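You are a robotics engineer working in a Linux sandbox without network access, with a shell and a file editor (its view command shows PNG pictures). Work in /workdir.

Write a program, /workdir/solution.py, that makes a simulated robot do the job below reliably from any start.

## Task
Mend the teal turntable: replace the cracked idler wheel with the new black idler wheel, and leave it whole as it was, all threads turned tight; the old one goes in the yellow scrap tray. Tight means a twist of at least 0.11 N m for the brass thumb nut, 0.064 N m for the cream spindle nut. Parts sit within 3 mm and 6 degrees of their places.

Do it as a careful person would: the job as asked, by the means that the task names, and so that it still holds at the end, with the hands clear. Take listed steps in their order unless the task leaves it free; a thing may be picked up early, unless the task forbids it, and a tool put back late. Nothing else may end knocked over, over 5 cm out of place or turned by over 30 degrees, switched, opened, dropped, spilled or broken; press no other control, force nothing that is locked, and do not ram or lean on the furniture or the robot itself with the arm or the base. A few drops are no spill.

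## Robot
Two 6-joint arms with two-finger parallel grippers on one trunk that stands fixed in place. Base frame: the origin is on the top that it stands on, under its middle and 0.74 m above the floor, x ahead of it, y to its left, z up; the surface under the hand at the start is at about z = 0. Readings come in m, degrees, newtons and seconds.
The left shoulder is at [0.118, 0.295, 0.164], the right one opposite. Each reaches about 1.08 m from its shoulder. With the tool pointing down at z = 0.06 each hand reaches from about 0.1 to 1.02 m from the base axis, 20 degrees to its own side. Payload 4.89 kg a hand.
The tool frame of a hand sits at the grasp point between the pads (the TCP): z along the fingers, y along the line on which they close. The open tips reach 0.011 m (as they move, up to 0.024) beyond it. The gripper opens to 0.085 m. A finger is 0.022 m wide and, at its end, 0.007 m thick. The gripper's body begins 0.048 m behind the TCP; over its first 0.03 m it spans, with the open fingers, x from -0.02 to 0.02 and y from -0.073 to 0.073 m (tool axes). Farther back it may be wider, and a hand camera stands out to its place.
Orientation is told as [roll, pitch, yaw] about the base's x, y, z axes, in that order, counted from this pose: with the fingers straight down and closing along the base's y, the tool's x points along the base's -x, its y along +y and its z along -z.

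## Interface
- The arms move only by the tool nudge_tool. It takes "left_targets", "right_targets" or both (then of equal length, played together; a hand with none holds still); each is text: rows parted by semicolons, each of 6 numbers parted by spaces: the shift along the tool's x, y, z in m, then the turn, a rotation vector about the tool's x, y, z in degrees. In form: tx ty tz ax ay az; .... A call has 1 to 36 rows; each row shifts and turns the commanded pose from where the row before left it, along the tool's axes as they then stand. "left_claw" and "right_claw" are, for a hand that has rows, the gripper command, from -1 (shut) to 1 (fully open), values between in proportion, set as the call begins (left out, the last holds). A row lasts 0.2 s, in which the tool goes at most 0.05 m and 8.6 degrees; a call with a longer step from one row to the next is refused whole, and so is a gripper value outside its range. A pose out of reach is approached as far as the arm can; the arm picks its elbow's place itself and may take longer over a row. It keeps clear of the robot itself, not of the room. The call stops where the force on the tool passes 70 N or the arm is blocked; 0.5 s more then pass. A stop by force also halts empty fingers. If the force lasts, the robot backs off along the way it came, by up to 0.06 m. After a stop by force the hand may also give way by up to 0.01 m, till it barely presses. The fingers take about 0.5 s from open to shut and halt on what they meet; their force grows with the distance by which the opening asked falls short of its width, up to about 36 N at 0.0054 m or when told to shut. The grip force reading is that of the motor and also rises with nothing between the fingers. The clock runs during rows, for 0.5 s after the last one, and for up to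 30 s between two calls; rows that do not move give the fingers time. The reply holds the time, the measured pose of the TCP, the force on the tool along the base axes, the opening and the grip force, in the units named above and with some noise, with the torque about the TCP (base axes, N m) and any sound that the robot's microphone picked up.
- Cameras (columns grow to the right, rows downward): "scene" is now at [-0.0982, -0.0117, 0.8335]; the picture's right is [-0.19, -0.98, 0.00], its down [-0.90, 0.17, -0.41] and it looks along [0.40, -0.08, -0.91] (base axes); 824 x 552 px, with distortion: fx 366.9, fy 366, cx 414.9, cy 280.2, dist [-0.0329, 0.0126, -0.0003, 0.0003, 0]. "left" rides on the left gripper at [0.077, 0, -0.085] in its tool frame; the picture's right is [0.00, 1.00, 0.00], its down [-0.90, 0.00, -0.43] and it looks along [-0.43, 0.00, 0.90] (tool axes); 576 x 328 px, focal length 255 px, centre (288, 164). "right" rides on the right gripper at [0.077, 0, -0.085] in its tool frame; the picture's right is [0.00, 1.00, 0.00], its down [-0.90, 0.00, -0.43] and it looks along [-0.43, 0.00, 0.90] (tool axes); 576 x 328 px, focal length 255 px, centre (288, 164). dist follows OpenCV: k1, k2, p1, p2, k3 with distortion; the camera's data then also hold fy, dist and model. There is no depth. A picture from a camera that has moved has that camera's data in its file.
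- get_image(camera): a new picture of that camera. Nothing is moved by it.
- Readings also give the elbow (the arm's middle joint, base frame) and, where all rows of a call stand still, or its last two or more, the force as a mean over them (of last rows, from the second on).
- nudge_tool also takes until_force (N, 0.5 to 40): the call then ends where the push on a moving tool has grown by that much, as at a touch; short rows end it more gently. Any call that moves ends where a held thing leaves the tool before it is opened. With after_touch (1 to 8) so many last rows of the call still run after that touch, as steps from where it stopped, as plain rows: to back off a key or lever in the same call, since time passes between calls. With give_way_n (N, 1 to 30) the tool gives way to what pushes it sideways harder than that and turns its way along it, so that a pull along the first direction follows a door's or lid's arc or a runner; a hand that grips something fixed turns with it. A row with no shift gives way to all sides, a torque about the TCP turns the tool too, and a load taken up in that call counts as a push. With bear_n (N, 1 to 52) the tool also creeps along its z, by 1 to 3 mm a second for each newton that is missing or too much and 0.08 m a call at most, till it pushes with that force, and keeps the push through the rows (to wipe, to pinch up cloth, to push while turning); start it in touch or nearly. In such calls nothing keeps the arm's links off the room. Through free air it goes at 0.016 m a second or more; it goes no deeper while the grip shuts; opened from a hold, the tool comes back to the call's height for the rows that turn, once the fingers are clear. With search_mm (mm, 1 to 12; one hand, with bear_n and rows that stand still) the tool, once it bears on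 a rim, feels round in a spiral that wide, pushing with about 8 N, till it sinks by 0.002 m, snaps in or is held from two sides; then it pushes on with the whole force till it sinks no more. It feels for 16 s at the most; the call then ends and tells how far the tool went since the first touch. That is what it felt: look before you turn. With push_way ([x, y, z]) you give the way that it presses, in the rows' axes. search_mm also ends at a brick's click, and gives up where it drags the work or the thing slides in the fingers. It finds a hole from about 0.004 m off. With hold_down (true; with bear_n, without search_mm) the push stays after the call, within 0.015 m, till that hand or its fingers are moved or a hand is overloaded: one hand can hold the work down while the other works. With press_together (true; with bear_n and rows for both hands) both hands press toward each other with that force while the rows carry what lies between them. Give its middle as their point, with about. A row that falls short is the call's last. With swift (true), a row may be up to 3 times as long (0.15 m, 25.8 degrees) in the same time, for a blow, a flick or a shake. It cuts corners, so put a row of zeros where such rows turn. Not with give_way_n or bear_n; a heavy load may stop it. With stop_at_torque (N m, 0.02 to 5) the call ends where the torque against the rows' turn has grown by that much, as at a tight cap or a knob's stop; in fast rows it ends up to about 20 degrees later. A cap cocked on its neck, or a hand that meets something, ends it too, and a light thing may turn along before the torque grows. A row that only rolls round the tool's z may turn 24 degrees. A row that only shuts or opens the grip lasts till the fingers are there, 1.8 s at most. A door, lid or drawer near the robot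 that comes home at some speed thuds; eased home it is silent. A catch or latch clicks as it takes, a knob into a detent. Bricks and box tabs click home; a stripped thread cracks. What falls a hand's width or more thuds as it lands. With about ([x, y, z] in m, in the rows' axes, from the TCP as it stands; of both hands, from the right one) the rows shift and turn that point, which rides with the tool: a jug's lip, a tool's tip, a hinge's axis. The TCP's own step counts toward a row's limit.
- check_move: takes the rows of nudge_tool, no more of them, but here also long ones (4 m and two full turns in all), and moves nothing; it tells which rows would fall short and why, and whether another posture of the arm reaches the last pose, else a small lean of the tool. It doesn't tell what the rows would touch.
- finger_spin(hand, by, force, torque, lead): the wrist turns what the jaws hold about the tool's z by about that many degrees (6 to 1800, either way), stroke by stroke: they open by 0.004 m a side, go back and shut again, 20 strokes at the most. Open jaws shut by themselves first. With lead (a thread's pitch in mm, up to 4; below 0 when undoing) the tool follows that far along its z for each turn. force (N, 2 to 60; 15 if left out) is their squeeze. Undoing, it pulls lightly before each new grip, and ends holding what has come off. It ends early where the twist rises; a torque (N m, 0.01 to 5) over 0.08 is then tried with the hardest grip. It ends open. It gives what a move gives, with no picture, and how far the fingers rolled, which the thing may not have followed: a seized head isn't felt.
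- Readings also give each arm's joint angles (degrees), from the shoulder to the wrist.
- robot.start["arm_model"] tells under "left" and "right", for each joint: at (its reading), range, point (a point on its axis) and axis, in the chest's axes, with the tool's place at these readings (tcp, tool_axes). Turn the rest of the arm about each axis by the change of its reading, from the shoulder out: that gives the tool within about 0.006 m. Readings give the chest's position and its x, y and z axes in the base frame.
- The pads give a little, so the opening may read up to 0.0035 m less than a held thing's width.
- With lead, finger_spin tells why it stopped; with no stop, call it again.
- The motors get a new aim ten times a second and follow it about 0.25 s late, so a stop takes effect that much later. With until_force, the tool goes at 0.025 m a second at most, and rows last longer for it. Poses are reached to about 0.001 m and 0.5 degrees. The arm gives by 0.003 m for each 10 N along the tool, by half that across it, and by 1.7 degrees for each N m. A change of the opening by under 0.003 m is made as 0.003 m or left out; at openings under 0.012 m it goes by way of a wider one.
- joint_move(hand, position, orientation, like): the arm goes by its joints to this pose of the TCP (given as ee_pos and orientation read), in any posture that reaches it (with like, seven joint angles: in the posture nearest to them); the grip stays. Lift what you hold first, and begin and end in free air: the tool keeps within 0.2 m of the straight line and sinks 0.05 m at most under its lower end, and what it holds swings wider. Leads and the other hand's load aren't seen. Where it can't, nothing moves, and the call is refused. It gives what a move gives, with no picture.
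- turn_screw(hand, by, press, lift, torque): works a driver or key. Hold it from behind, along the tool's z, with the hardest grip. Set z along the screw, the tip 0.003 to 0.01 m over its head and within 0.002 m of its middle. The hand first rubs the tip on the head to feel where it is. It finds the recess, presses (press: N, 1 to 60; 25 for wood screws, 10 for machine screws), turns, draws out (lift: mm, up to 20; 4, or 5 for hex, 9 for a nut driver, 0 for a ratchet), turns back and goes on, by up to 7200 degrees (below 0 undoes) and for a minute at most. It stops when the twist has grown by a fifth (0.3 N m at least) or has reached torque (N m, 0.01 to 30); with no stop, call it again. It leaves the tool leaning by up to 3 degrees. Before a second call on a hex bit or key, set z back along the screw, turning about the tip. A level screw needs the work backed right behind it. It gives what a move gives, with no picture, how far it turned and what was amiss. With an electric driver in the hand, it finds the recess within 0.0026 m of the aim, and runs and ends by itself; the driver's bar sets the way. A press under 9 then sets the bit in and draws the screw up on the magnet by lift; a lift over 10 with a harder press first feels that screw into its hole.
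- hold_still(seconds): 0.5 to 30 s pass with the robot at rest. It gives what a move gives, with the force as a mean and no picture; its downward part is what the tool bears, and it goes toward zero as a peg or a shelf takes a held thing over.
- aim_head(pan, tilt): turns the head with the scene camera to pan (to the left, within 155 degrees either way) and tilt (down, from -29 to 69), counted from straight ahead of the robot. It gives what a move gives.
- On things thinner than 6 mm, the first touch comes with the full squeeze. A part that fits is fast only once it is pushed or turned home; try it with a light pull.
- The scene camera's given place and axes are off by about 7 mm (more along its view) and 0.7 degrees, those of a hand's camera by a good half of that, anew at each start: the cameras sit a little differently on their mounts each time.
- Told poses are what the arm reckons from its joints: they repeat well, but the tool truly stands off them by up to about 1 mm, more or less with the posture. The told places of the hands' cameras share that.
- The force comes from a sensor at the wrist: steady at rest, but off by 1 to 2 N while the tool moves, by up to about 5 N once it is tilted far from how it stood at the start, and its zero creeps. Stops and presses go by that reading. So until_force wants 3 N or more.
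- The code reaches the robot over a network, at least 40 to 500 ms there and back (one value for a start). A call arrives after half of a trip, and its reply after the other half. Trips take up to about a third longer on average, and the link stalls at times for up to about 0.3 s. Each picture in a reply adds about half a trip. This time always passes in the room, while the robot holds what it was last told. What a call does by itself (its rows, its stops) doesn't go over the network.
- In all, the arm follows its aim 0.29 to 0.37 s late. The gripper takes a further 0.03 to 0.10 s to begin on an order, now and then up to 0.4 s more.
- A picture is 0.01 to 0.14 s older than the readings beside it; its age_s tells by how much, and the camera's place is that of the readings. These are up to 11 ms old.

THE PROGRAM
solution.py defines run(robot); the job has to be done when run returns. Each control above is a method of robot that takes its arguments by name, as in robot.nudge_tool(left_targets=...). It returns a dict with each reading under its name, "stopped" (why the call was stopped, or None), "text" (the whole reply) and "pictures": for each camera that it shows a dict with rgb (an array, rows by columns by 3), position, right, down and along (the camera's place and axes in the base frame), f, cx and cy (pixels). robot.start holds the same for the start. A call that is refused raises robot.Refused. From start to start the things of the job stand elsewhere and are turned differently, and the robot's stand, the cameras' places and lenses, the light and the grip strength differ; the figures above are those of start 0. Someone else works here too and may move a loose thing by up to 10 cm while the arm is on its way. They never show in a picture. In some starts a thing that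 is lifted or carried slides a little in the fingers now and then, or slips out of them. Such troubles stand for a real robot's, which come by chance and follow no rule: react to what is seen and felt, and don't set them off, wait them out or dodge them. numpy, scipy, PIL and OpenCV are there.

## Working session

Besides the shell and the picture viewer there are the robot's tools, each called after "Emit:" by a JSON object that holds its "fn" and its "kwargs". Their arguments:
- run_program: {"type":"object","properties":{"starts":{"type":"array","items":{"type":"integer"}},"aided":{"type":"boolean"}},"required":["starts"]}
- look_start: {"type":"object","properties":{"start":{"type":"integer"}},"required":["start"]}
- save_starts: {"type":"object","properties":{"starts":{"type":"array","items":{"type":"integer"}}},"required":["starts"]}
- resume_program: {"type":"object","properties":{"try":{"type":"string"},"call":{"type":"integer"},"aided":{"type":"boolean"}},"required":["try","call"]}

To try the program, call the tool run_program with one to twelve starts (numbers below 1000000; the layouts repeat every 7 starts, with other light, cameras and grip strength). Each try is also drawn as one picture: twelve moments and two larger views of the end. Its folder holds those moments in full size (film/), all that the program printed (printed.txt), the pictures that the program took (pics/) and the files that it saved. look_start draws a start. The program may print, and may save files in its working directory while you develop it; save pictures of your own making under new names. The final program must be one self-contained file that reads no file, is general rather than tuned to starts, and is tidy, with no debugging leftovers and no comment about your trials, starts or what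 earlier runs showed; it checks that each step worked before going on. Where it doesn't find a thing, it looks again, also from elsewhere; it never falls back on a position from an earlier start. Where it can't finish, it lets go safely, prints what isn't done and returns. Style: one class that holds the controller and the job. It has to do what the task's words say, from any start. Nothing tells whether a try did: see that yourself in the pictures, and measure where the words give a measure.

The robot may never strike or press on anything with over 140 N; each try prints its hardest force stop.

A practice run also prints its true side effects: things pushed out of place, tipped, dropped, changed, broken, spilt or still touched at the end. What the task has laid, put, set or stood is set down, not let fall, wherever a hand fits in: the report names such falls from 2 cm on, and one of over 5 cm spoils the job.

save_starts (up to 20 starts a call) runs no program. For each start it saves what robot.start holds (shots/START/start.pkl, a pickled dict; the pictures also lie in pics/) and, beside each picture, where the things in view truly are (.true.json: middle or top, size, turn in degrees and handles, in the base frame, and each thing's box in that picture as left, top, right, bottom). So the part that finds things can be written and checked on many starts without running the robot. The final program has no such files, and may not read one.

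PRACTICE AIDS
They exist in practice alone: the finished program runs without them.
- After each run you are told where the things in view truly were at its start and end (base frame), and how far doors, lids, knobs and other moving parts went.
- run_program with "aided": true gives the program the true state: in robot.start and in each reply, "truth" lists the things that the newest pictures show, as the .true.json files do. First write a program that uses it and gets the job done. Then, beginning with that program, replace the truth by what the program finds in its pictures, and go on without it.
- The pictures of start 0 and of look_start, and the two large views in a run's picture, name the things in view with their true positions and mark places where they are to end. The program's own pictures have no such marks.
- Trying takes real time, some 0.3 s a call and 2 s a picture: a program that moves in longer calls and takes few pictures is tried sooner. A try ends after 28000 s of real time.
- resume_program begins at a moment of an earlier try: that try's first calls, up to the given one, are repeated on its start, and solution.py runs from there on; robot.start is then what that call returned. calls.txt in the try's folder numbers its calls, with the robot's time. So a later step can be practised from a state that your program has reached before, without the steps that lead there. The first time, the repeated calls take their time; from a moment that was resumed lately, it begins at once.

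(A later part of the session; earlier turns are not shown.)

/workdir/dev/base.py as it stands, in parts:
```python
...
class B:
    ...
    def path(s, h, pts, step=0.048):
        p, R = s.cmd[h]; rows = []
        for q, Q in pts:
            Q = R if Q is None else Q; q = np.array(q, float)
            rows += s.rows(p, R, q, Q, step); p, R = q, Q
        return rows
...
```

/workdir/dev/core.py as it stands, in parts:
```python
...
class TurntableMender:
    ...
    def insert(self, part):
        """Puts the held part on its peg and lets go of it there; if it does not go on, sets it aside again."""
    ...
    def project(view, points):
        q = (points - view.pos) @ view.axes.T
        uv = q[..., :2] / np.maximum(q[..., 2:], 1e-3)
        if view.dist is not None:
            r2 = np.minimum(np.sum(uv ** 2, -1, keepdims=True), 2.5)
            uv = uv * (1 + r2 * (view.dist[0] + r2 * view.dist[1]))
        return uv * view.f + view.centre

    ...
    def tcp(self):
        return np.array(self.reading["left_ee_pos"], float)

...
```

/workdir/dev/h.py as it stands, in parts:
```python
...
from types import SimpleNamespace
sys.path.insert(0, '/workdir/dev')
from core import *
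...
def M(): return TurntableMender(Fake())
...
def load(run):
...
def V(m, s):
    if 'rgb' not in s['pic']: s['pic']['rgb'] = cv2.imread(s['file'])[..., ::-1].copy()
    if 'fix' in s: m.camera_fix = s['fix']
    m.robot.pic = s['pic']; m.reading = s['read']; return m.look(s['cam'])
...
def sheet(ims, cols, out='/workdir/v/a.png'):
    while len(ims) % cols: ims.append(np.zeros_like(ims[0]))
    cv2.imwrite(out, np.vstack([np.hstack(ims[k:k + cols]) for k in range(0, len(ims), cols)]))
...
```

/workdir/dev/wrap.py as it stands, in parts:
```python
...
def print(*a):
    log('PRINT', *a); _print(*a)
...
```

View /workdir/v/end023.png

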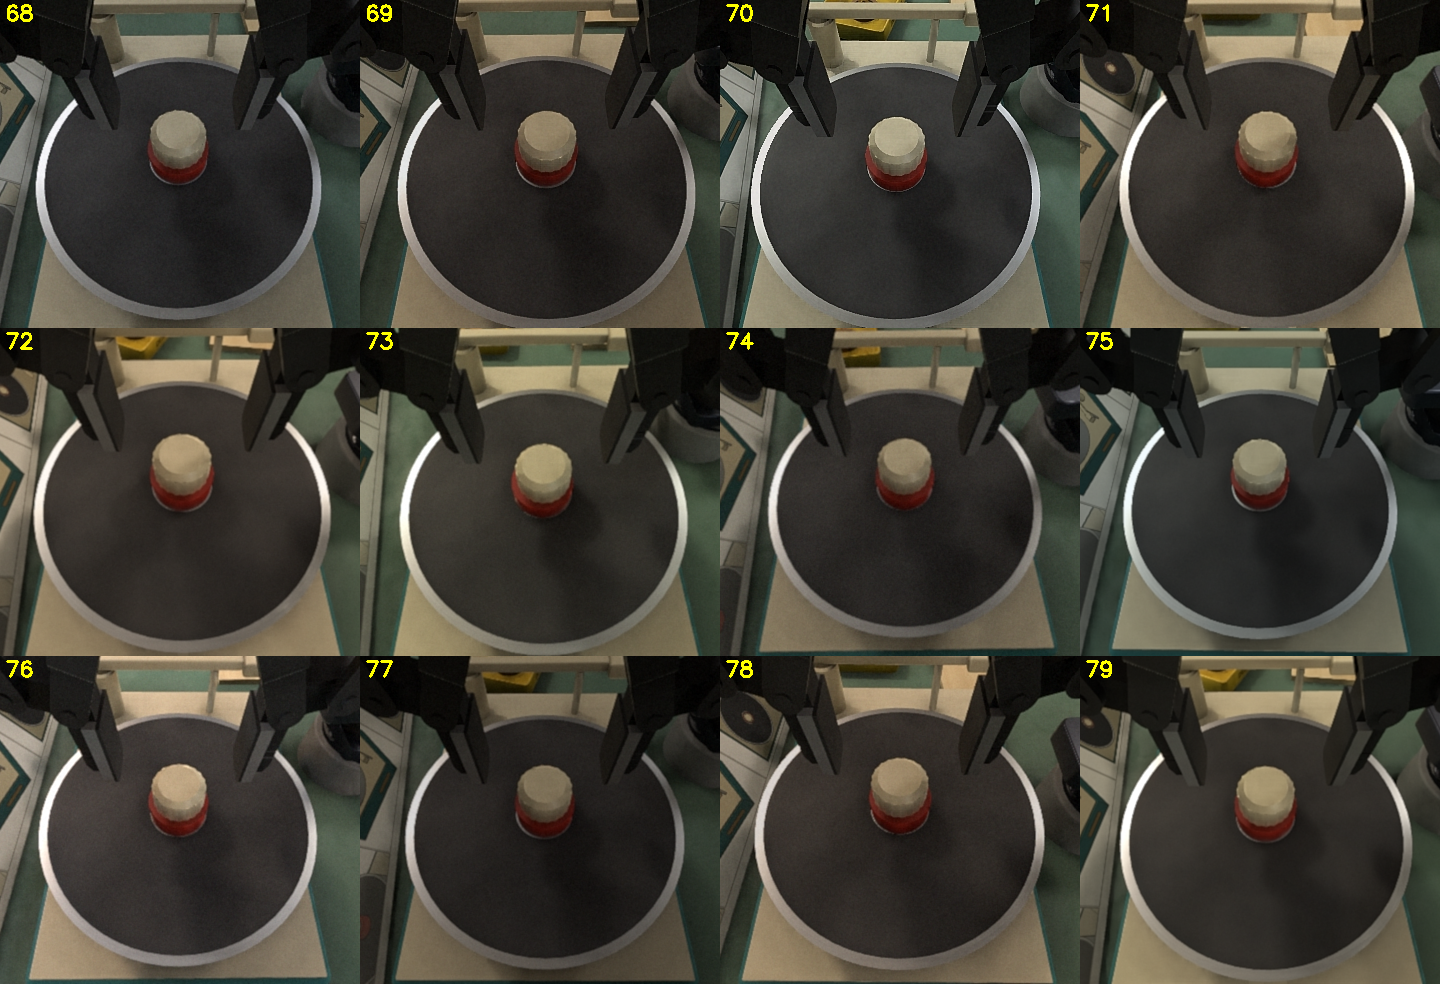

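View /workdir/v/ring68.png

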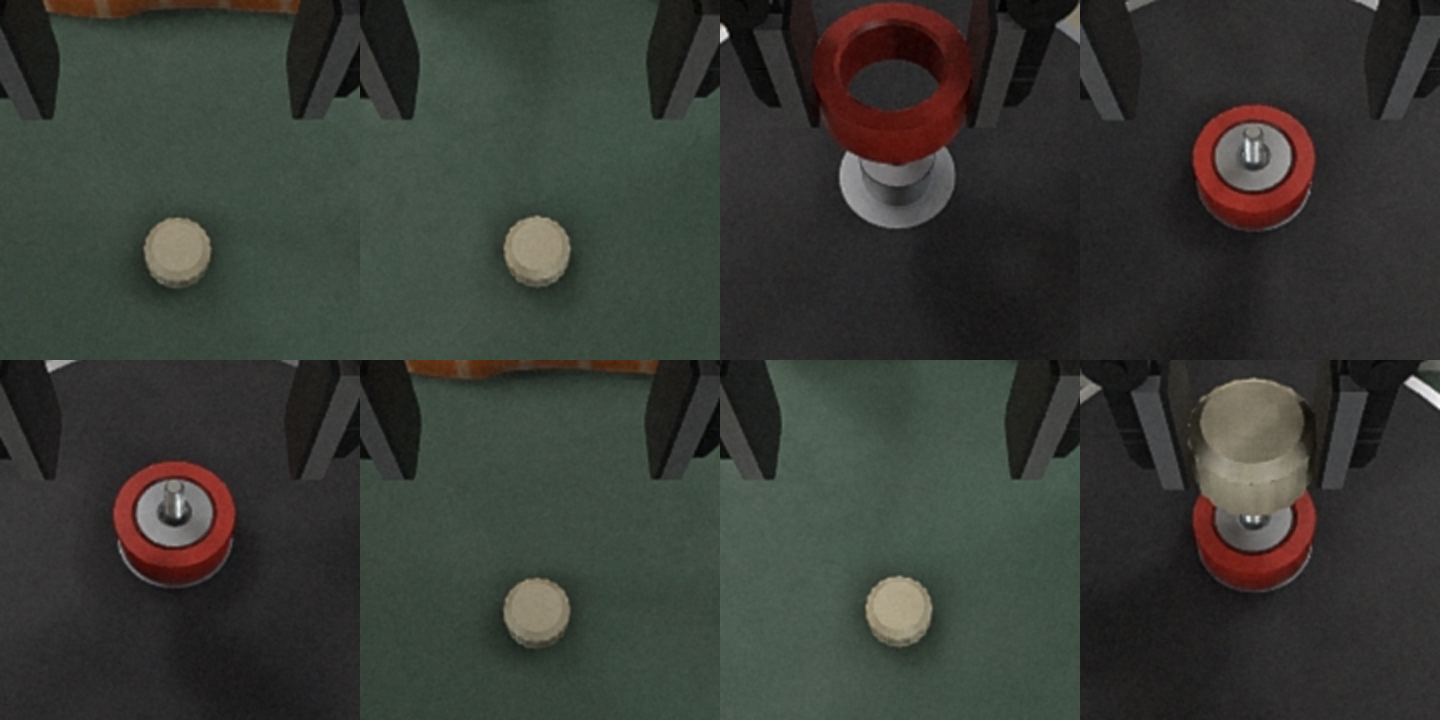

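```bash
cd /workdir && cat > dev/under.py <<'E'
import glob,cv2,json,sys,numpy as np
run=sys.argv[1]; ims=[]
for d in sorted(glob.glob(f'runs/{run}_start*'),key=lambda d:int(d.split('start')[1])):
    fs=sorted(glob.glob(d+'/pics/*left.png'),key=lambda f:int(f.split('/')[-1].split('_')[0]))
    for f in fs[::-1]:
        im=cv2.imread(f); c=im[90:240,200:376].astype(int)
        if ((c[...,0]-c[...,2]>45)&(c[...,0]-c[...,1]>25)).sum()>350: break
    im=cv2.resize(cv2.rotate(im,cv2.ROTATE_180)[70:250,168:408],(360,270),interpolation=cv2.INTER_CUBIC)
    cv2.putText(im,d.split('start')[1],(5,20),0,.7,(0,255,255),2); ims.append(im)
while len(ims)%4: ims.append(ims[0]*0)
cv2.imwrite('v/under.png',np.vstack([np.hstack(ims[k:k+4]) for k in range(0,len(ims),4)]))
E
python3 dev/under.py 023
```

```text
(no output)
```

View /workdir/v/under.png

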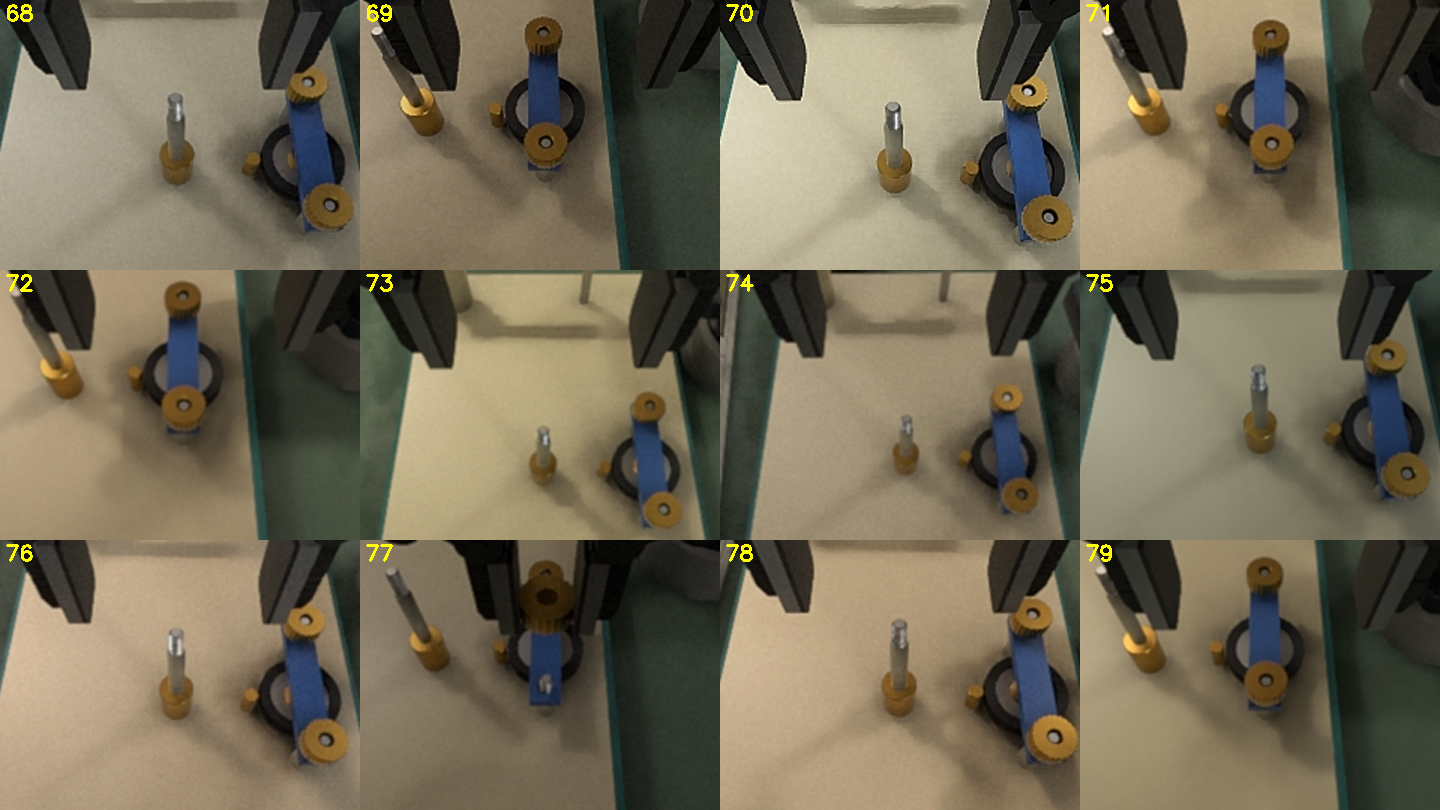

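```bash
cd /workdir && cmp solution.py runs/023_start68/solution.py && echo same && python3 - <<'E'
import glob,cv2,numpy as np
fs=sorted(glob.glob('runs/023_start77/pics/*left.png'),key=lambda f:int(f.split('/')[-1].split('_')[0]))
ims=[cv2.resize(cv2.rotate(cv2.imread(f),cv2.ROTATE_180)[70:250,168:408],(300,225),interpolation=cv2.INTER_CUBIC) for f in fs[-29:-21]]
cv2.imwrite('v/u77.png',np.vstack([np.hstack(ims[:4]),np.hstack(ims[4:])]))
E
```

```text
same
```

View /workdir/v/u77.png

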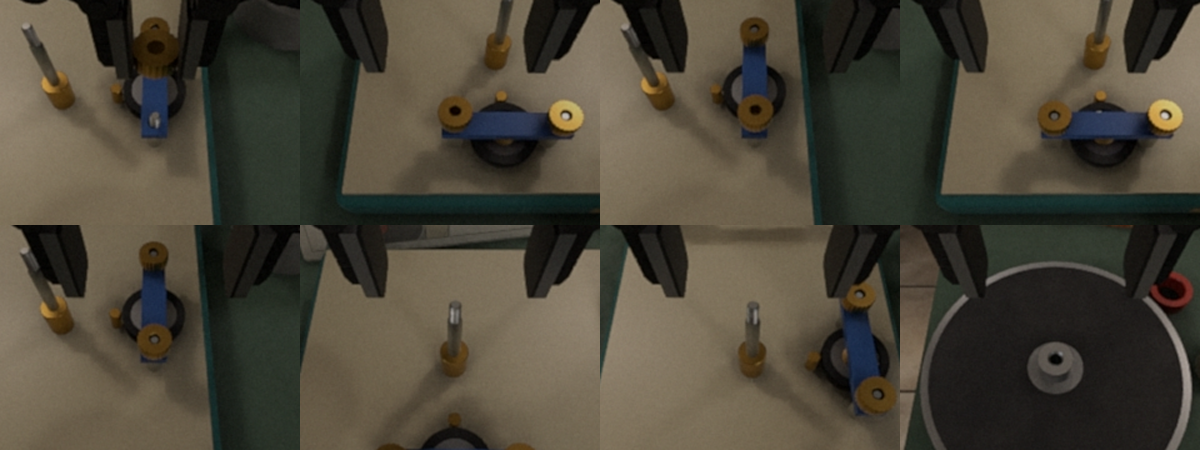

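Emit:
{"fn": "run_program", "kwargs": {"starts": [1207,4583,9311,20465,38152,77019,130877,264530,415208,590341,733916,948272]}}

```text
start 1207: the program ran to its end; ended at 1091 s after 561 calls; force stops 0; side effects: none; picture: runs/025_start1207/film.png
truly, at the start (base frame, m): teal turntable middle [0.184, 0.075, 0.062], turned -94.0 degrees; black idler wheel middle [0.064, -0.22, 0.024], turned -93.0 degrees; turntable platter middle [0.187, 0.113, 0.081], turned -94.0 degrees; red centre ring middle [0.187, 0.113, 0.101], turned -94.0 degrees; cream spindle nut middle [0.187, 0.113, 0.119], turned -94.0 degrees; yellow scrap tray top [0.256, -0.213, 0.004], turned -98.0 degrees; turntable leaflet middle [0.452, 0.059, 0.133], turned -83.0 degrees; orange flannel middle [0.596, 0.442, 0.007], its own corners [[0.685, 0.589, 0.001], [0.535, 0.593, 0.001], [0.523, 0.293, 0.001], [0.622, 0.293, 0.021]], 40% lying open; red bead middle [0.51, -0.4, 0.014], turned -8.0 degrees; yellow scrap tray middle [0.256, -0.213, 0.013], turned -98.0 degrees
truly, at the end (base frame, m): teal turntable middle [0.183, 0.076, 0.062], turned -94.0 degrees; turntable platter middle [0.186, 0.114, 0.081], turned -94.0 degrees; red centre ring middle [0.186, 0.115, 0.101], turned -94.0 degrees; cream spindle nut middle [0.186, 0.114, 0.119], turned -154.0 degrees; cracked idler wheel middle [0.255, -0.213, 0.012], turned -135.0 degrees; yellow scrap tray top [0.256, -0.213, 0.004], turned -98.0 degrees; turntable leaflet middle [0.452, 0.059, 0.133], turned -83.0 degrees; yellow scrap tray middle [0.256, -0.213, 0.013], turned -98.0 degrees
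The brass thumb nut is tight, at 0.19 N m.
The brass thumb nut is tight, at 0.17 N m.
The cream spindle nut is tight, at 0.11 N m.
The turntable is mended.

start 4583: the program ran to its end; ended at 1068 s after 563 calls; force stops 0; side effects: none; picture: runs/025_start4583/film.png
truly, at the start (base frame, m): teal turntable middle [0.199, 0.056, 0.062], turned -93.0 degrees; black idler wheel middle [0.038, -0.204, 0.024], turned -89.0 degrees; turntable platter middle [0.201, 0.094, 0.081], turned -93.0 degrees; red centre ring middle [0.201, 0.094, 0.101], turned -93.0 degrees; cream spindle nut middle [0.201, 0.094, 0.119], turned -93.0 degrees; yellow scrap tray top [0.256, -0.282, 0.004], turned -106.0 degrees; orange flannel middle [0.596, 0.442, 0.007], its own corners [[0.685, 0.589, 0.001], [0.535, 0.593, 0.001], [0.523, 0.293, 0.001], [0.622, 0.293, 0.021]], 40% lying open; turntable leaflet middle [0.45, 0.005, 0.133], turned -91.0 degrees; red bead middle [0.51, -0.4, 0.014], turned -8.0 degrees
truly, at the end (base frame, m): teal turntable middle [0.198, 0.057, 0.062], turned -93.0 degrees; turntable platter middle [0.2, 0.095, 0.081], turned -93.0 degrees; red centre ring middle [0.2, 0.095, 0.101], turned -102.0 degrees; cream spindle nut middle [0.2, 0.095, 0.119], turned -155.0 degrees; cracked idler wheel middle [0.256, -0.282, 0.012], turned -135.0 degrees; yellow scrap tray top [0.256, -0.282, 0.004], turned -106.0 degrees; turntable leaflet middle [0.45, 0.005, 0.133], turned -91.0 degrees
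The brass thumb nut is tight, at 0.22 N m.
The brass thumb nut is tight, at 0.17 N m.
The cream spindle nut is tight, at 0.13 N m.
The turntable is mended.

start 9311: the program ran to its end; ended at 1299 s after 562 calls; force stops 0; side effects: none; picture: runs/025_start9311/film.png
truly, at the start (base frame, m): teal turntable middle [0.194, 0.004, 0.062], turned -91.0 degrees; black idler wheel middle [0.082, -0.247, 0.024], turned -84.0 degrees; turntable platter middle [0.195, 0.042, 0.081], turned -91.0 degrees; red centre ring middle [0.195, 0.042, 0.101], turned -91.0 degrees; cream spindle nut middle [0.195, 0.042, 0.119], turned -91.0 degrees; yellow scrap tray top [0.238, -0.29, 0.004], turned -93.0 degrees; turntable leaflet middle [0.434, 0.023, 0.133], turned -93.0 degrees; red bead middle [0.51, -0.4, 0.014], turned -8.0 degrees; yellow scrap tray middle [0.238, -0.29, 0.013], turned -93.0 degrees
truly, at the end (base frame, m): teal turntable middle [0.194, 0.005, 0.062], turned -92.0 degrees; turntable platter middle [0.196, 0.043, 0.081], turned -91.0 degrees; red centre ring middle [0.195, 0.042, 0.101], turned -88.0 degrees; cream spindle nut middle [0.195, 0.043, 0.119], turned -147.0 degrees; cracked idler wheel middle [0.239, -0.291, 0.012], turned -134.0 degrees; yellow scrap tray top [0.238, -0.29, 0.004], turned -93.0 degrees; turntable leaflet middle [0.434, 0.023, 0.133], turned -93.0 degrees; spare part board middle [0.082, -0.247, 0.013], turned -84.0 degrees; yellow scrap tray middle [0.238, -0.29, 0.013], turned -93.0 degrees
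The brass thumb nut is tight, at 0.22 N m.
The brass thumb nut is tight, at 0.21 N m.
The cream spindle nut is tight, at 0.12 N m.
The turntable is mended.

start 20465: the program ran to its end; ended at 1075 s after 584 calls; force stops 0; side effects: none; picture: runs/025_start20465/film.png
truly, at the start (base frame, m): teal turntable middle [0.196, 0.037, 0.062], turned -96.0 degrees; black idler wheel middle [0.029, -0.266, 0.024], turned -70.0 degrees; turntable platter middle [0.2, 0.075, 0.081], turned -96.0 degrees; red centre ring middle [0.2, 0.075, 0.101], turned -96.0 degrees; cream spindle nut middle [0.2, 0.075, 0.119], turned -96.0 degrees; yellow scrap tray top [0.255, -0.22, 0.004], turned -88.0 degrees; orange flannel middle [0.596, 0.442, 0.007], its own corners [[0.685, 0.589, 0.001], [0.535, 0.593, 0.001], [0.523, 0.293, 0.001], [0.622, 0.293, 0.021]], 40% lying open; turntable leaflet middle [0.444, 0.014, 0.133], turned -90.0 degrees; red bead middle [0.51, -0.4, 0.014], turned -8.0 degrees; yellow scrap tray middle [0.255, -0.22, 0.013], turned -88.0 degrees
truly, at the end (base frame, m): teal turntable middle [0.196, 0.038, 0.062], turned -96.0 degrees; turntable platter middle [0.2, 0.076, 0.081], turned -96.0 degrees; red centre ring middle [0.2, 0.076, 0.101], turned -113.0 degrees; cream spindle nut middle [0.2, 0.076, 0.119], turned -153.0 degrees; cracked idler wheel middle [0.255, -0.219, 0.012], turned -135.0 degrees; yellow scrap tray top [0.255, -0.22, 0.004], turned -88.0 degrees; turntable leaflet middle [0.444, 0.014, 0.133], turned -90.0 degrees; yellow scrap tray middle [0.255, -0.22, 0.013], turned -88.0 degrees
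Trying again: the brass thumb nut slipped out of the fingers.
The brass thumb nut is tight, at 0.21 N m.
The brass thumb nut is tight, at 0.20 N m.
The cream spindle nut is tight, at 0.14 N m.
The turntable is mended.

start 38152: the program ran to its end; ended at 977 s after 494 calls; force stops 0; side effects: none; picture: runs/025_start38152/film.png
truly, at the start (base frame, m): teal turntable middle [0.2, 0.015, 0.062], turned -94.0 degrees; black idler wheel middle [0.074, -0.262, 0.024], turned -102.0 degrees; turntable platter middle [0.203, 0.053, 0.081], turned -94.0 degrees; red centre ring middle [0.203, 0.053, 0.101], turned -94.0 degrees; cream spindle nut middle [0.203, 0.053, 0.119], turned -94.0 degrees; yellow scrap tray top [0.246, -0.25, 0.004], turned -121.0 degrees; red bead middle [0.51, -0.4, 0.014], turned -8.0 degrees; turntable leaflet middle [0.447, 0.029, 0.133], turned -87.0 degrees; orange flannel middle [0.596, 0.442, 0.007], its own corners [[0.685, 0.589, 0.001], [0.535, 0.593, 0.001], [0.523, 0.293, 0.001], [0.622, 0.293, 0.021]], 40% lying open
truly, at the end (base frame, m): teal turntable middle [0.2, 0.015, 0.062], turned -94.0 degrees; black idler wheel middle [0.207, 0.122, 0.054], turned 140.0 degrees; blue keeper bar middle [0.278, 0.094, 0.049], turned -94.0 degrees; turntable platter middle [0.346, 0.535, 0.029], turned -91.0 degrees; red centre ring middle [0.451, 0.45, 0.008], turned -91.0 degrees; brass thumb nut middle [0.274, 0.017, 0.052], turned -152.0 degrees; brass thumb nut middle [0.264, -0.022, 0.052], turned -144.0 degrees; cream spindle nut middle [0.365, 0.4, 0.009], turned -150.0 degrees; cracked idler wheel middle [0.246, -0.25, 0.012], turned -136.0 degrees; yellow scrap tray top [0.246, -0.25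, 0.004], turned -121.0 degrees; turntable leaflet middle [0.447, 0.029, 0.133], turned -87.0 degrees
Trying again: the black idler wheel slipped out of the fingers.
Stopped: the black idler wheel would not go on. Not done: fit the new wheel; fit the blue keeper bar; screw on the first brass thumb nut; screw on the second brass thumb nut; fit the platter; fit the red centre ring; screw on the cream spindle nut.

start 77019: the program ran to its end; ended at 1275 s after 576 calls; force stops 0; side effects: none; picture: runs/025_start77019/film.png
truly, at the start (base frame, m): teal turntable middle [0.199, 0.056, 0.062], turned -93.0 degrees; black idler wheel middle [0.038, -0.204, 0.024], turned -89.0 degrees; turntable platter middle [0.201, 0.094, 0.081], turned -93.0 degrees; red centre ring middle [0.201, 0.094, 0.101], turned -93.0 degrees; cream spindle nut middle [0.201, 0.094, 0.119], turned -93.0 degrees; yellow scrap tray top [0.256, -0.282, 0.004], turned -106.0 degrees; orange flannel middle [0.596, 0.442, 0.007], its own corners [[0.685, 0.589, 0.001], [0.535, 0.593, 0.001], [0.523, 0.293, 0.001], [0.622, 0.293, 0.021]], 40% lying open; turntable leaflet middle [0.45, 0.005, 0.133], turned -91.0 degrees; red bead middle [0.51, -0.4, 0.014], turned -8.0 degrees
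truly, at the end (base frame, m): teal turntable middle [0.199, 0.056, 0.062], turned -93.0 degrees; turntable platter middle [0.201, 0.095, 0.081], turned -93.0 degrees; red centre ring middle [0.201, 0.094, 0.101], turned -88.0 degrees; cream spindle nut middle [0.201, 0.094, 0.119], turned -148.0 degrees; cracked idler wheel middle [0.256, -0.281, 0.012], turned -135.0 degrees; yellow scrap tray top [0.256, -0.282, 0.004], turned -106.0 degrees; turntable leaflet middle [0.45, 0.005, 0.133], turned -91.0 degrees
The brass thumb nut is tight, at 0.18 N m.
The brass thumb nut is tight, at 0.23 N m.
Trying again: the fingers missed the platter.
The cream spindle nut is tight, at 0.11 N m.
The turntable is mended.

start 130877: the program ran to its end; ended at 1045 s after 562 calls; force stops 0; side effects: none; picture: runs/025_start130877/film.png
truly, at the start (base frame, m): teal turntable middle [0.199, 0.056, 0.062], turned -93.0 degrees; black idler wheel middle [0.038, -0.204, 0.024], turned -89.0 degrees; turntable platter middle [0.201, 0.094, 0.081], turned -93.0 degrees; red centre ring middle [0.201, 0.094, 0.101], turned -93.0 degrees; cream spindle nut middle [0.201, 0.094, 0.119], turned -93.0 degrees; yellow scrap tray top [0.256, -0.282, 0.004], turned -106.0 degrees; turntable leaflet middle [0.45, 0.005, 0.133], turned -91.0 degrees; orange flannel middle [0.596, 0.442, 0.007], its own corners [[0.685, 0.589, 0.001], [0.535, 0.593, 0.001], [0.523, 0.293, 0.001], [0.622, 0.293, 0.021]], 40% lying open; red bead middle [0.51, -0.4, 0.014], turned -8.0 degrees; yellow scrap tray middle [0.256, -0.282, 0.013], turned -106.0 degrees
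truly, at the end (base frame, m): teal turntable middle [0.198, 0.057, 0.062], turned -93.0 degrees; turntable platter middle [0.2, 0.095, 0.081], turned -95.0 degrees; red centre ring middle [0.2, 0.095, 0.101], turned -94.0 degrees; cream spindle nut middle [0.2, 0.095, 0.119], turned -149.0 degrees; cracked idler wheel middle [0.255, -0.281, 0.012], turned -136.0 degrees; yellow scrap tray top [0.256, -0.282, 0.004], turned -106.0 degrees; turntable leaflet middle [0.45, 0.005, 0.133], turned -91.0 degrees
The brass thumb nut is tight, at 0.15 N m.
The brass thumb nut is tight, at 0.18 N m.
The cream spindle nut is tight, at 0.13 N m.
The turntable is mended.

start 264530: the program ran to its end; ended at 1055 s after 551 calls; force stops 0; side effects: none; picture: runs/025_start264530/film.png
truly, at the start (base frame, m): teal turntable middle [0.209, 0.067, 0.062], turned -97.0 degrees; black idler wheel middle [0.037, -0.232, 0.024], turned -101.0 degrees; turntable platter middle [0.213, 0.105, 0.081], turned -97.0 degrees; red centre ring middle [0.213, 0.105, 0.101], turned -97.0 degrees; cream spindle nut middle [0.213, 0.105, 0.119], turned -97.0 degrees; yellow scrap tray top [0.23, -0.192, 0.004], turned -113.0 degrees; turntable leaflet middle [0.457, 0.027, 0.133], turned -88.0 degrees; orange flannel middle [0.596, 0.442, 0.007], its own corners [[0.685, 0.589, 0.001], [0.535, 0.593, 0.001], [0.523, 0.293, 0.001], [0.622, 0.293, 0.021]], 40% lying open; red bead middle [0.51, -0.4, 0.014], turned -8.0 degrees
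truly, at the end (base frame, m): teal turntable middle [0.205, 0.069, 0.062], turned -96.0 degrees; turntable platter middle [0.208, 0.106, 0.081], turned -97.0 degrees; red centre ring middle [0.208, 0.106, 0.101], turned -105.0 degrees; cream spindle nut middle [0.209, 0.107, 0.119], turned -167.0 degrees; cracked idler wheel middle [0.229, -0.192, 0.012], turned -136.0 degrees; yellow scrap tray top [0.23, -0.192, 0.004], turned -113.0 degrees; turntable leaflet middle [0.457, 0.027, 0.133], turned -88.0 degrees; yellow scrap tray middle [0.23, -0.192, 0.013], turned -113.0 degrees
The brass thumb nut is tight, at 0.16 N m.
The brass thumb nut is tight, at 0.21 N m.
The cream spindle nut is tight, at 0.11 N m.
The turntable is mended.

start 415208: the program ran to its end; ended at 1128 s after 562 calls; force stops 0; side effects: none; picture: runs/025_start415208/film.png
truly, at the start (base frame, m): teal turntable middle [0.184, 0.075, 0.062], turned -94.0 degrees; black idler wheel middle [0.064, -0.22, 0.024], turned -93.0 degrees; turntable platter middle [0.187, 0.113, 0.081], turned -94.0 degrees; red centre ring middle [0.187, 0.113, 0.101], turned -94.0 degrees; cream spindle nut middle [0.187, 0.113, 0.119], turned -94.0 degrees; yellow scrap tray top [0.256, -0.213, 0.004], turned -98.0 degrees; turntable leaflet middle [0.452, 0.059, 0.133], turned -83.0 degrees; orange flannel middle [0.596, 0.442, 0.007], its own corners [[0.685, 0.589, 0.001], [0.535, 0.593, 0.001], [0.523, 0.293, 0.001], [0.622, 0.293, 0.021]], 40% lying open
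truly, at the end (base frame, m): teal turntable middle [0.183, 0.076, 0.062], turned -94.0 degrees; turntable platter middle [0.185, 0.114, 0.081], turned -93.0 degrees; red centre ring middle [0.185, 0.115, 0.101], turned -94.0 degrees; cream spindle nut middle [0.186, 0.114, 0.119], turned -155.0 degrees; cracked idler wheel middle [0.257, -0.213, 0.012], turned -136.0 degrees; yellow scrap tray top [0.256, -0.213, 0.004], turned -98.0 degrees; turntable leaflet middle [0.452, 0.059, 0.133], turned -83.0 degrees; yellow scrap tray middle [0.256, -0.213, 0.013], turned -98.0 degrees
The brass thumb nut is tight, at 0.19 N m.
The brass thumb nut is tight, at 0.17 N m.
The cream spindle nut is tight, at 0.13 N m.
The turntable is mended.

start 590341: the program ran to its end; ended at 1051 s after 558 calls; force stops 0; side effects: none; picture: runs/025_start590341/film.png
truly, at the start (base frame, m): teal turntable middle [0.184, 0.075, 0.062], turned -94.0 degrees; black idler wheel middle [0.064, -0.22, 0.024], turned -93.0 degrees; turntable platter middle [0.187, 0.113, 0.081], turned -94.0 degrees; red centre ring middle [0.187, 0.113, 0.101], turned -94.0 degrees; cream spindle nut middle [0.187, 0.113, 0.119], turned -94.0 degrees; yellow scrap tray top [0.256, -0.213, 0.004], turned -98.0 degrees; turntable leaflet middle [0.452, 0.059, 0.133], turned -83.0 degrees; orange flannel middle [0.596, 0.442, 0.007], its own corners [[0.685, 0.589, 0.001], [0.535, 0.593, 0.001], [0.523, 0.293, 0.001], [0.622, 0.293, 0.021]], 40% lying open
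truly, at the end (base frame, m): teal turntable middle [0.183, 0.076, 0.062], turned -94.0 degrees; turntable platter middle [0.185, 0.114, 0.081], turned -93.0 degrees; red centre ring middle [0.185, 0.114, 0.101], turned -89.0 degrees; cream spindle nut middle [0.185, 0.114, 0.119], turned -163.0 degrees; cracked idler wheel middle [0.255, -0.213, 0.012], turned -135.0 degrees; yellow scrap tray top [0.256, -0.213, 0.004], turned -98.0 degrees; turntable leaflet middle [0.452, 0.059, 0.133], turned -83.0 degrees; yellow scrap tray middle [0.256, -0.213, 0.013], turned -98.0 degrees
The brass thumb nut is tight, at 0.16 N m.
The brass thumb nut is tight, at 0.21 N m.
The cream spindle nut is tight, at 0.12 N m.
The turntable is mended.

start 733916: the program ran to its end; ended at 1233 s after 565 calls; force stops 0; side effects: none; picture: runs/025_start733916/film.png
truly, at the start (base frame, m): teal turntable middle [0.194, 0.004, 0.062], turned -91.0 degrees; black idler wheel middle [0.082, -0.247, 0.024], turned -84.0 degrees; turntable platter middle [0.195, 0.042, 0.081], turned -91.0 degrees; red centre ring middle [0.195, 0.042, 0.101], turned -91.0 degrees; cream spindle nut middle [0.195, 0.042, 0.119], turned -91.0 degrees; yellow scrap tray top [0.238, -0.29, 0.004], turned -93.0 degrees; red bead middle [0.51, -0.4, 0.014], turned -8.0 degrees; turntable leaflet middle [0.434, 0.023, 0.133], turned -93.0 degrees
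truly, at the end (base frame, m): teal turntable middle [0.194, 0.004, 0.062], turned -91.0 degrees; turntable platter middle [0.195, 0.042, 0.081], turned -91.0 degrees; red centre ring middle [0.195, 0.042, 0.101], turned -92.0 degrees; cream spindle nut middle [0.195, 0.042, 0.119], turned -152.0 degrees; cracked idler wheel middle [0.238, -0.291, 0.012], turned -135.0 degrees; yellow scrap tray top [0.238, -0.29, 0.004], turned -93.0 degrees; turntable leaflet middle [0.434, 0.023, 0.133], turned -93.0 degrees; spare part board middle [0.082, -0.247, 0.013], turned -84.0 degrees; yellow scrap tray middle [0.238, -0.29, 0.013], turned -93.0 degrees
The brass thumb nut is tight, at 0.20 N m.
The brass thumb nut is tight, at 0.19 N m.
The cream spindle nut is tight, at 0.19 N m.
The turntable is mended.

start 948272: the program ran to its end; ended at 1087 s after 583 calls; force stops 0; side effects: none; picture: runs/025_start948272/film.png
truly, at the start (base frame, m): teal turntable middle [0.184, 0.075, 0.062], turned -94.0 degrees; black idler wheel middle [0.064, -0.22, 0.024], turned -93.0 degrees; turntable platter middle [0.187, 0.113, 0.081], turned -94.0 degrees; red centre ring middle [0.187, 0.113, 0.101], turned -94.0 degrees; cream spindle nut middle [0.187, 0.113, 0.119], turned -94.0 degrees; yellow scrap tray top [0.256, -0.213, 0.004], turned -98.0 degrees; turntable leaflet middle [0.452, 0.059, 0.133], turned -83.0 degrees; orange flannel middle [0.596, 0.442, 0.007], its own corners [[0.685, 0.589, 0.001], [0.535, 0.593, 0.001], [0.523, 0.293, 0.001], [0.622, 0.293, 0.021]], 40% lying open
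truly, at the end (base frame, m): teal turntable middle [0.184, 0.076, 0.062], turned -94.0 degrees; turntable platter middle [0.186, 0.113, 0.081], turned -93.0 degrees; red centre ring middle [0.186, 0.113, 0.101], turned -94.0 degrees; cream spindle nut middle [0.186, 0.114, 0.119], turned -172.0 degrees; cracked idler wheel middle [0.256, -0.213, 0.012], turned -134.0 degrees; yellow scrap tray top [0.256, -0.213, 0.004], turned -98.0 degrees; turntable leaflet middle [0.452, 0.059, 0.133], turned -83.0 degrees; yellow scrap tray middle [0.256, -0.213, 0.013], turned -98.0 degrees
The brass thumb nut is tight, at 0.17 N m.
The brass thumb nut is tight, at 0.18 N m.
The cream spindle nut is tight, at 0.13 N m.
The turntable is mended.
```

```bash
cd /workdir && python3 - <<'E'
import glob,cv2,numpy as np
fs=sorted(glob.glob('runs/025_start38152/pics/*left.png'),key=lambda f:int(f.split('/')[-1].split('_')[0]))
print(len(fs), [f.split('/')[-1] for f in fs[60:76]])
ims=[]
for i in range(62,78):
    im=cv2.resize(cv2.rotate(cv2.imread(fs[i]),cv2.ROTATE_180)[30:280,138:438],(300,250),interpolation=cv2.INTER_CUBIC); cv2.putText(im,str(i),(5,20),0,.7,(0,255,255),2); ims.append(im)
cv2.imwrite('v/f38152.png',np.vstack([np.hstack(ims[k:k+4]) for k in range(0,16,4)]))
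E
grep -n get_image runs/025_start38152/calls.txt | sed -n 58,80p | awk '{printf "%s ", $1}'
```

```text
115 ['339_left.png', '342_left.png', '344_left.png', '350_left.png', '352_left.png', '361_left.png', '364_left.png', '365_left.png', '371_left.png', '376_left.png', '378_left.png', '379_left.png', '385_left.png', '390_left.png', '392_left.png', '394_left.png']
284:284 285:285 289:289 294:294 296:296 298:298 304:304 306:306 315:315 317:317 318:318 324:324 329:329 331:331 332:332 337:337 342:342 344:344 346:346 352:352 354:354 364:364 366:366 
```

View /workdir/v/f38152.png

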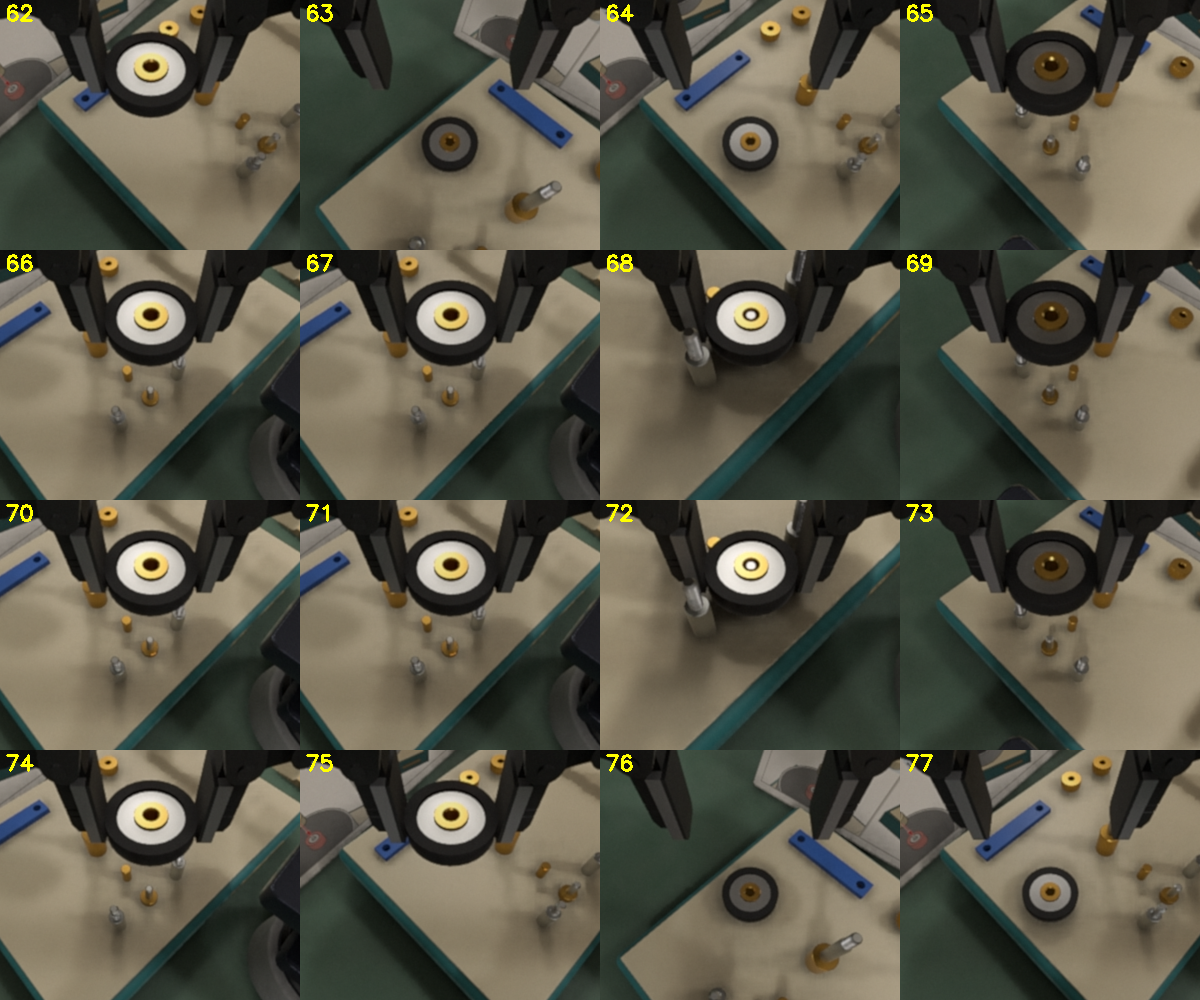

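```bash
cd /workdir && python3 - <<'E'
import glob,cv2,numpy as np
fs=sorted(glob.glob('runs/025_start38152/pics/*left.png'),key=lambda f:int(f.split('/')[-1].split('_')[0]))
ims=[]
for i in range(44,56):
    im=cv2.resize(cv2.rotate(cv2.imread(fs[i]),cv2.ROTATE_180)[30:280,138:438],(300,250),interpolation=cv2.INTER_CUBIC); cv2.putText(im,'%d %s'%(i,fs[i].split('/')[-1][:3]),(5,20),0,.7,(0,255,255),2); ims.append(im)
cv2.imwrite('v/f38152.png',np.vstack([np.hstack(ims[k:k+4]) for k in range(0,12,4)]))
E
```

```text
(no output)
```

View /workdir/v/f38152.png

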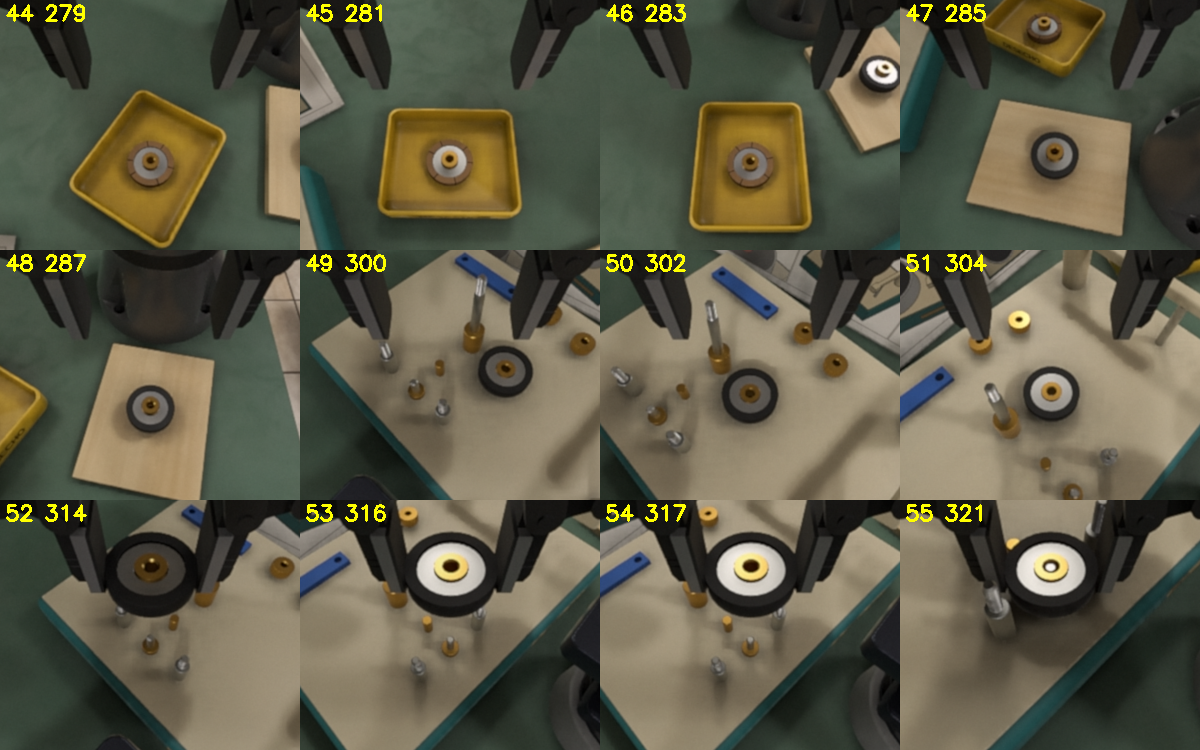

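```bash
cd /workdir && python3 - <<'E'
import sys; sys.path.insert(0,'/workdir/dev')
from h import *
ims=[]
for f in sorted(glob.glob('runs/02[012]_start*/shots.pkl')):
    run=f.split('/')[1]; S=load(run)
    for key in ('cream','black idler','cracked'):
        hit=[(i,t) for i,s in enumerate(S) for t in s['truth'] if key in t['name'] and t.get('tilt',0)>100 and not s['held'] and s['cam']=='left' and np.linalg.norm(np.array(s['read']['left_ee_pos'][:2])-t['centre'][:2])<0.03]
        if hit:
            print(run,key,[i for i,_ in hit],hit[0][1]['centre'],{t['tilt'] for _,t in hit})
            for i,t in hit[:2]:
                m=M(); v=V(m,S[i]); c=m.project(v,np.array([t['centre']]))[0]
                im=cv2.getRectSubPix(np.uint8(v.rgb[...,::-1]),(80,80),tuple(map(float,c)))
                im=cv2.rotate(cv2.resize(im,(240,240),interpolation=cv2.INTER_CUBIC),cv2.ROTATE_180); cv2.putText(im,run+' %d'%i,(3,14),0,.45,(0,255,255),1); ims.append(im)
sheet(ims[:12],4)
E
```

```text
020_start47 black idler [81, 82, 94, 95, 107, 108, 120, 121] [0.193, 0.046, 0.054] {180}
020_start48 black idler [83, 84, 96, 97, 109, 110, 122, 123] [0.199, 0.063, 0.054] {180}
020_start49 black idler [55, 56, 57, 69, 70, 82, 83, 95, 96] [-0.032, -0.223, 0.009] {180, 172}
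020_start51 black idler [70, 71, 72, 73, 74, 84, 85, 86, 87, 89, 90] [0.116, -0.192, 0.014] {146}
020_start52 cream [15, 16, 18, 19, 112, 113, 123, 124, 134, 135, 145, 146, 156, 157] [0.252, 0.166, 0.103] {180}
```

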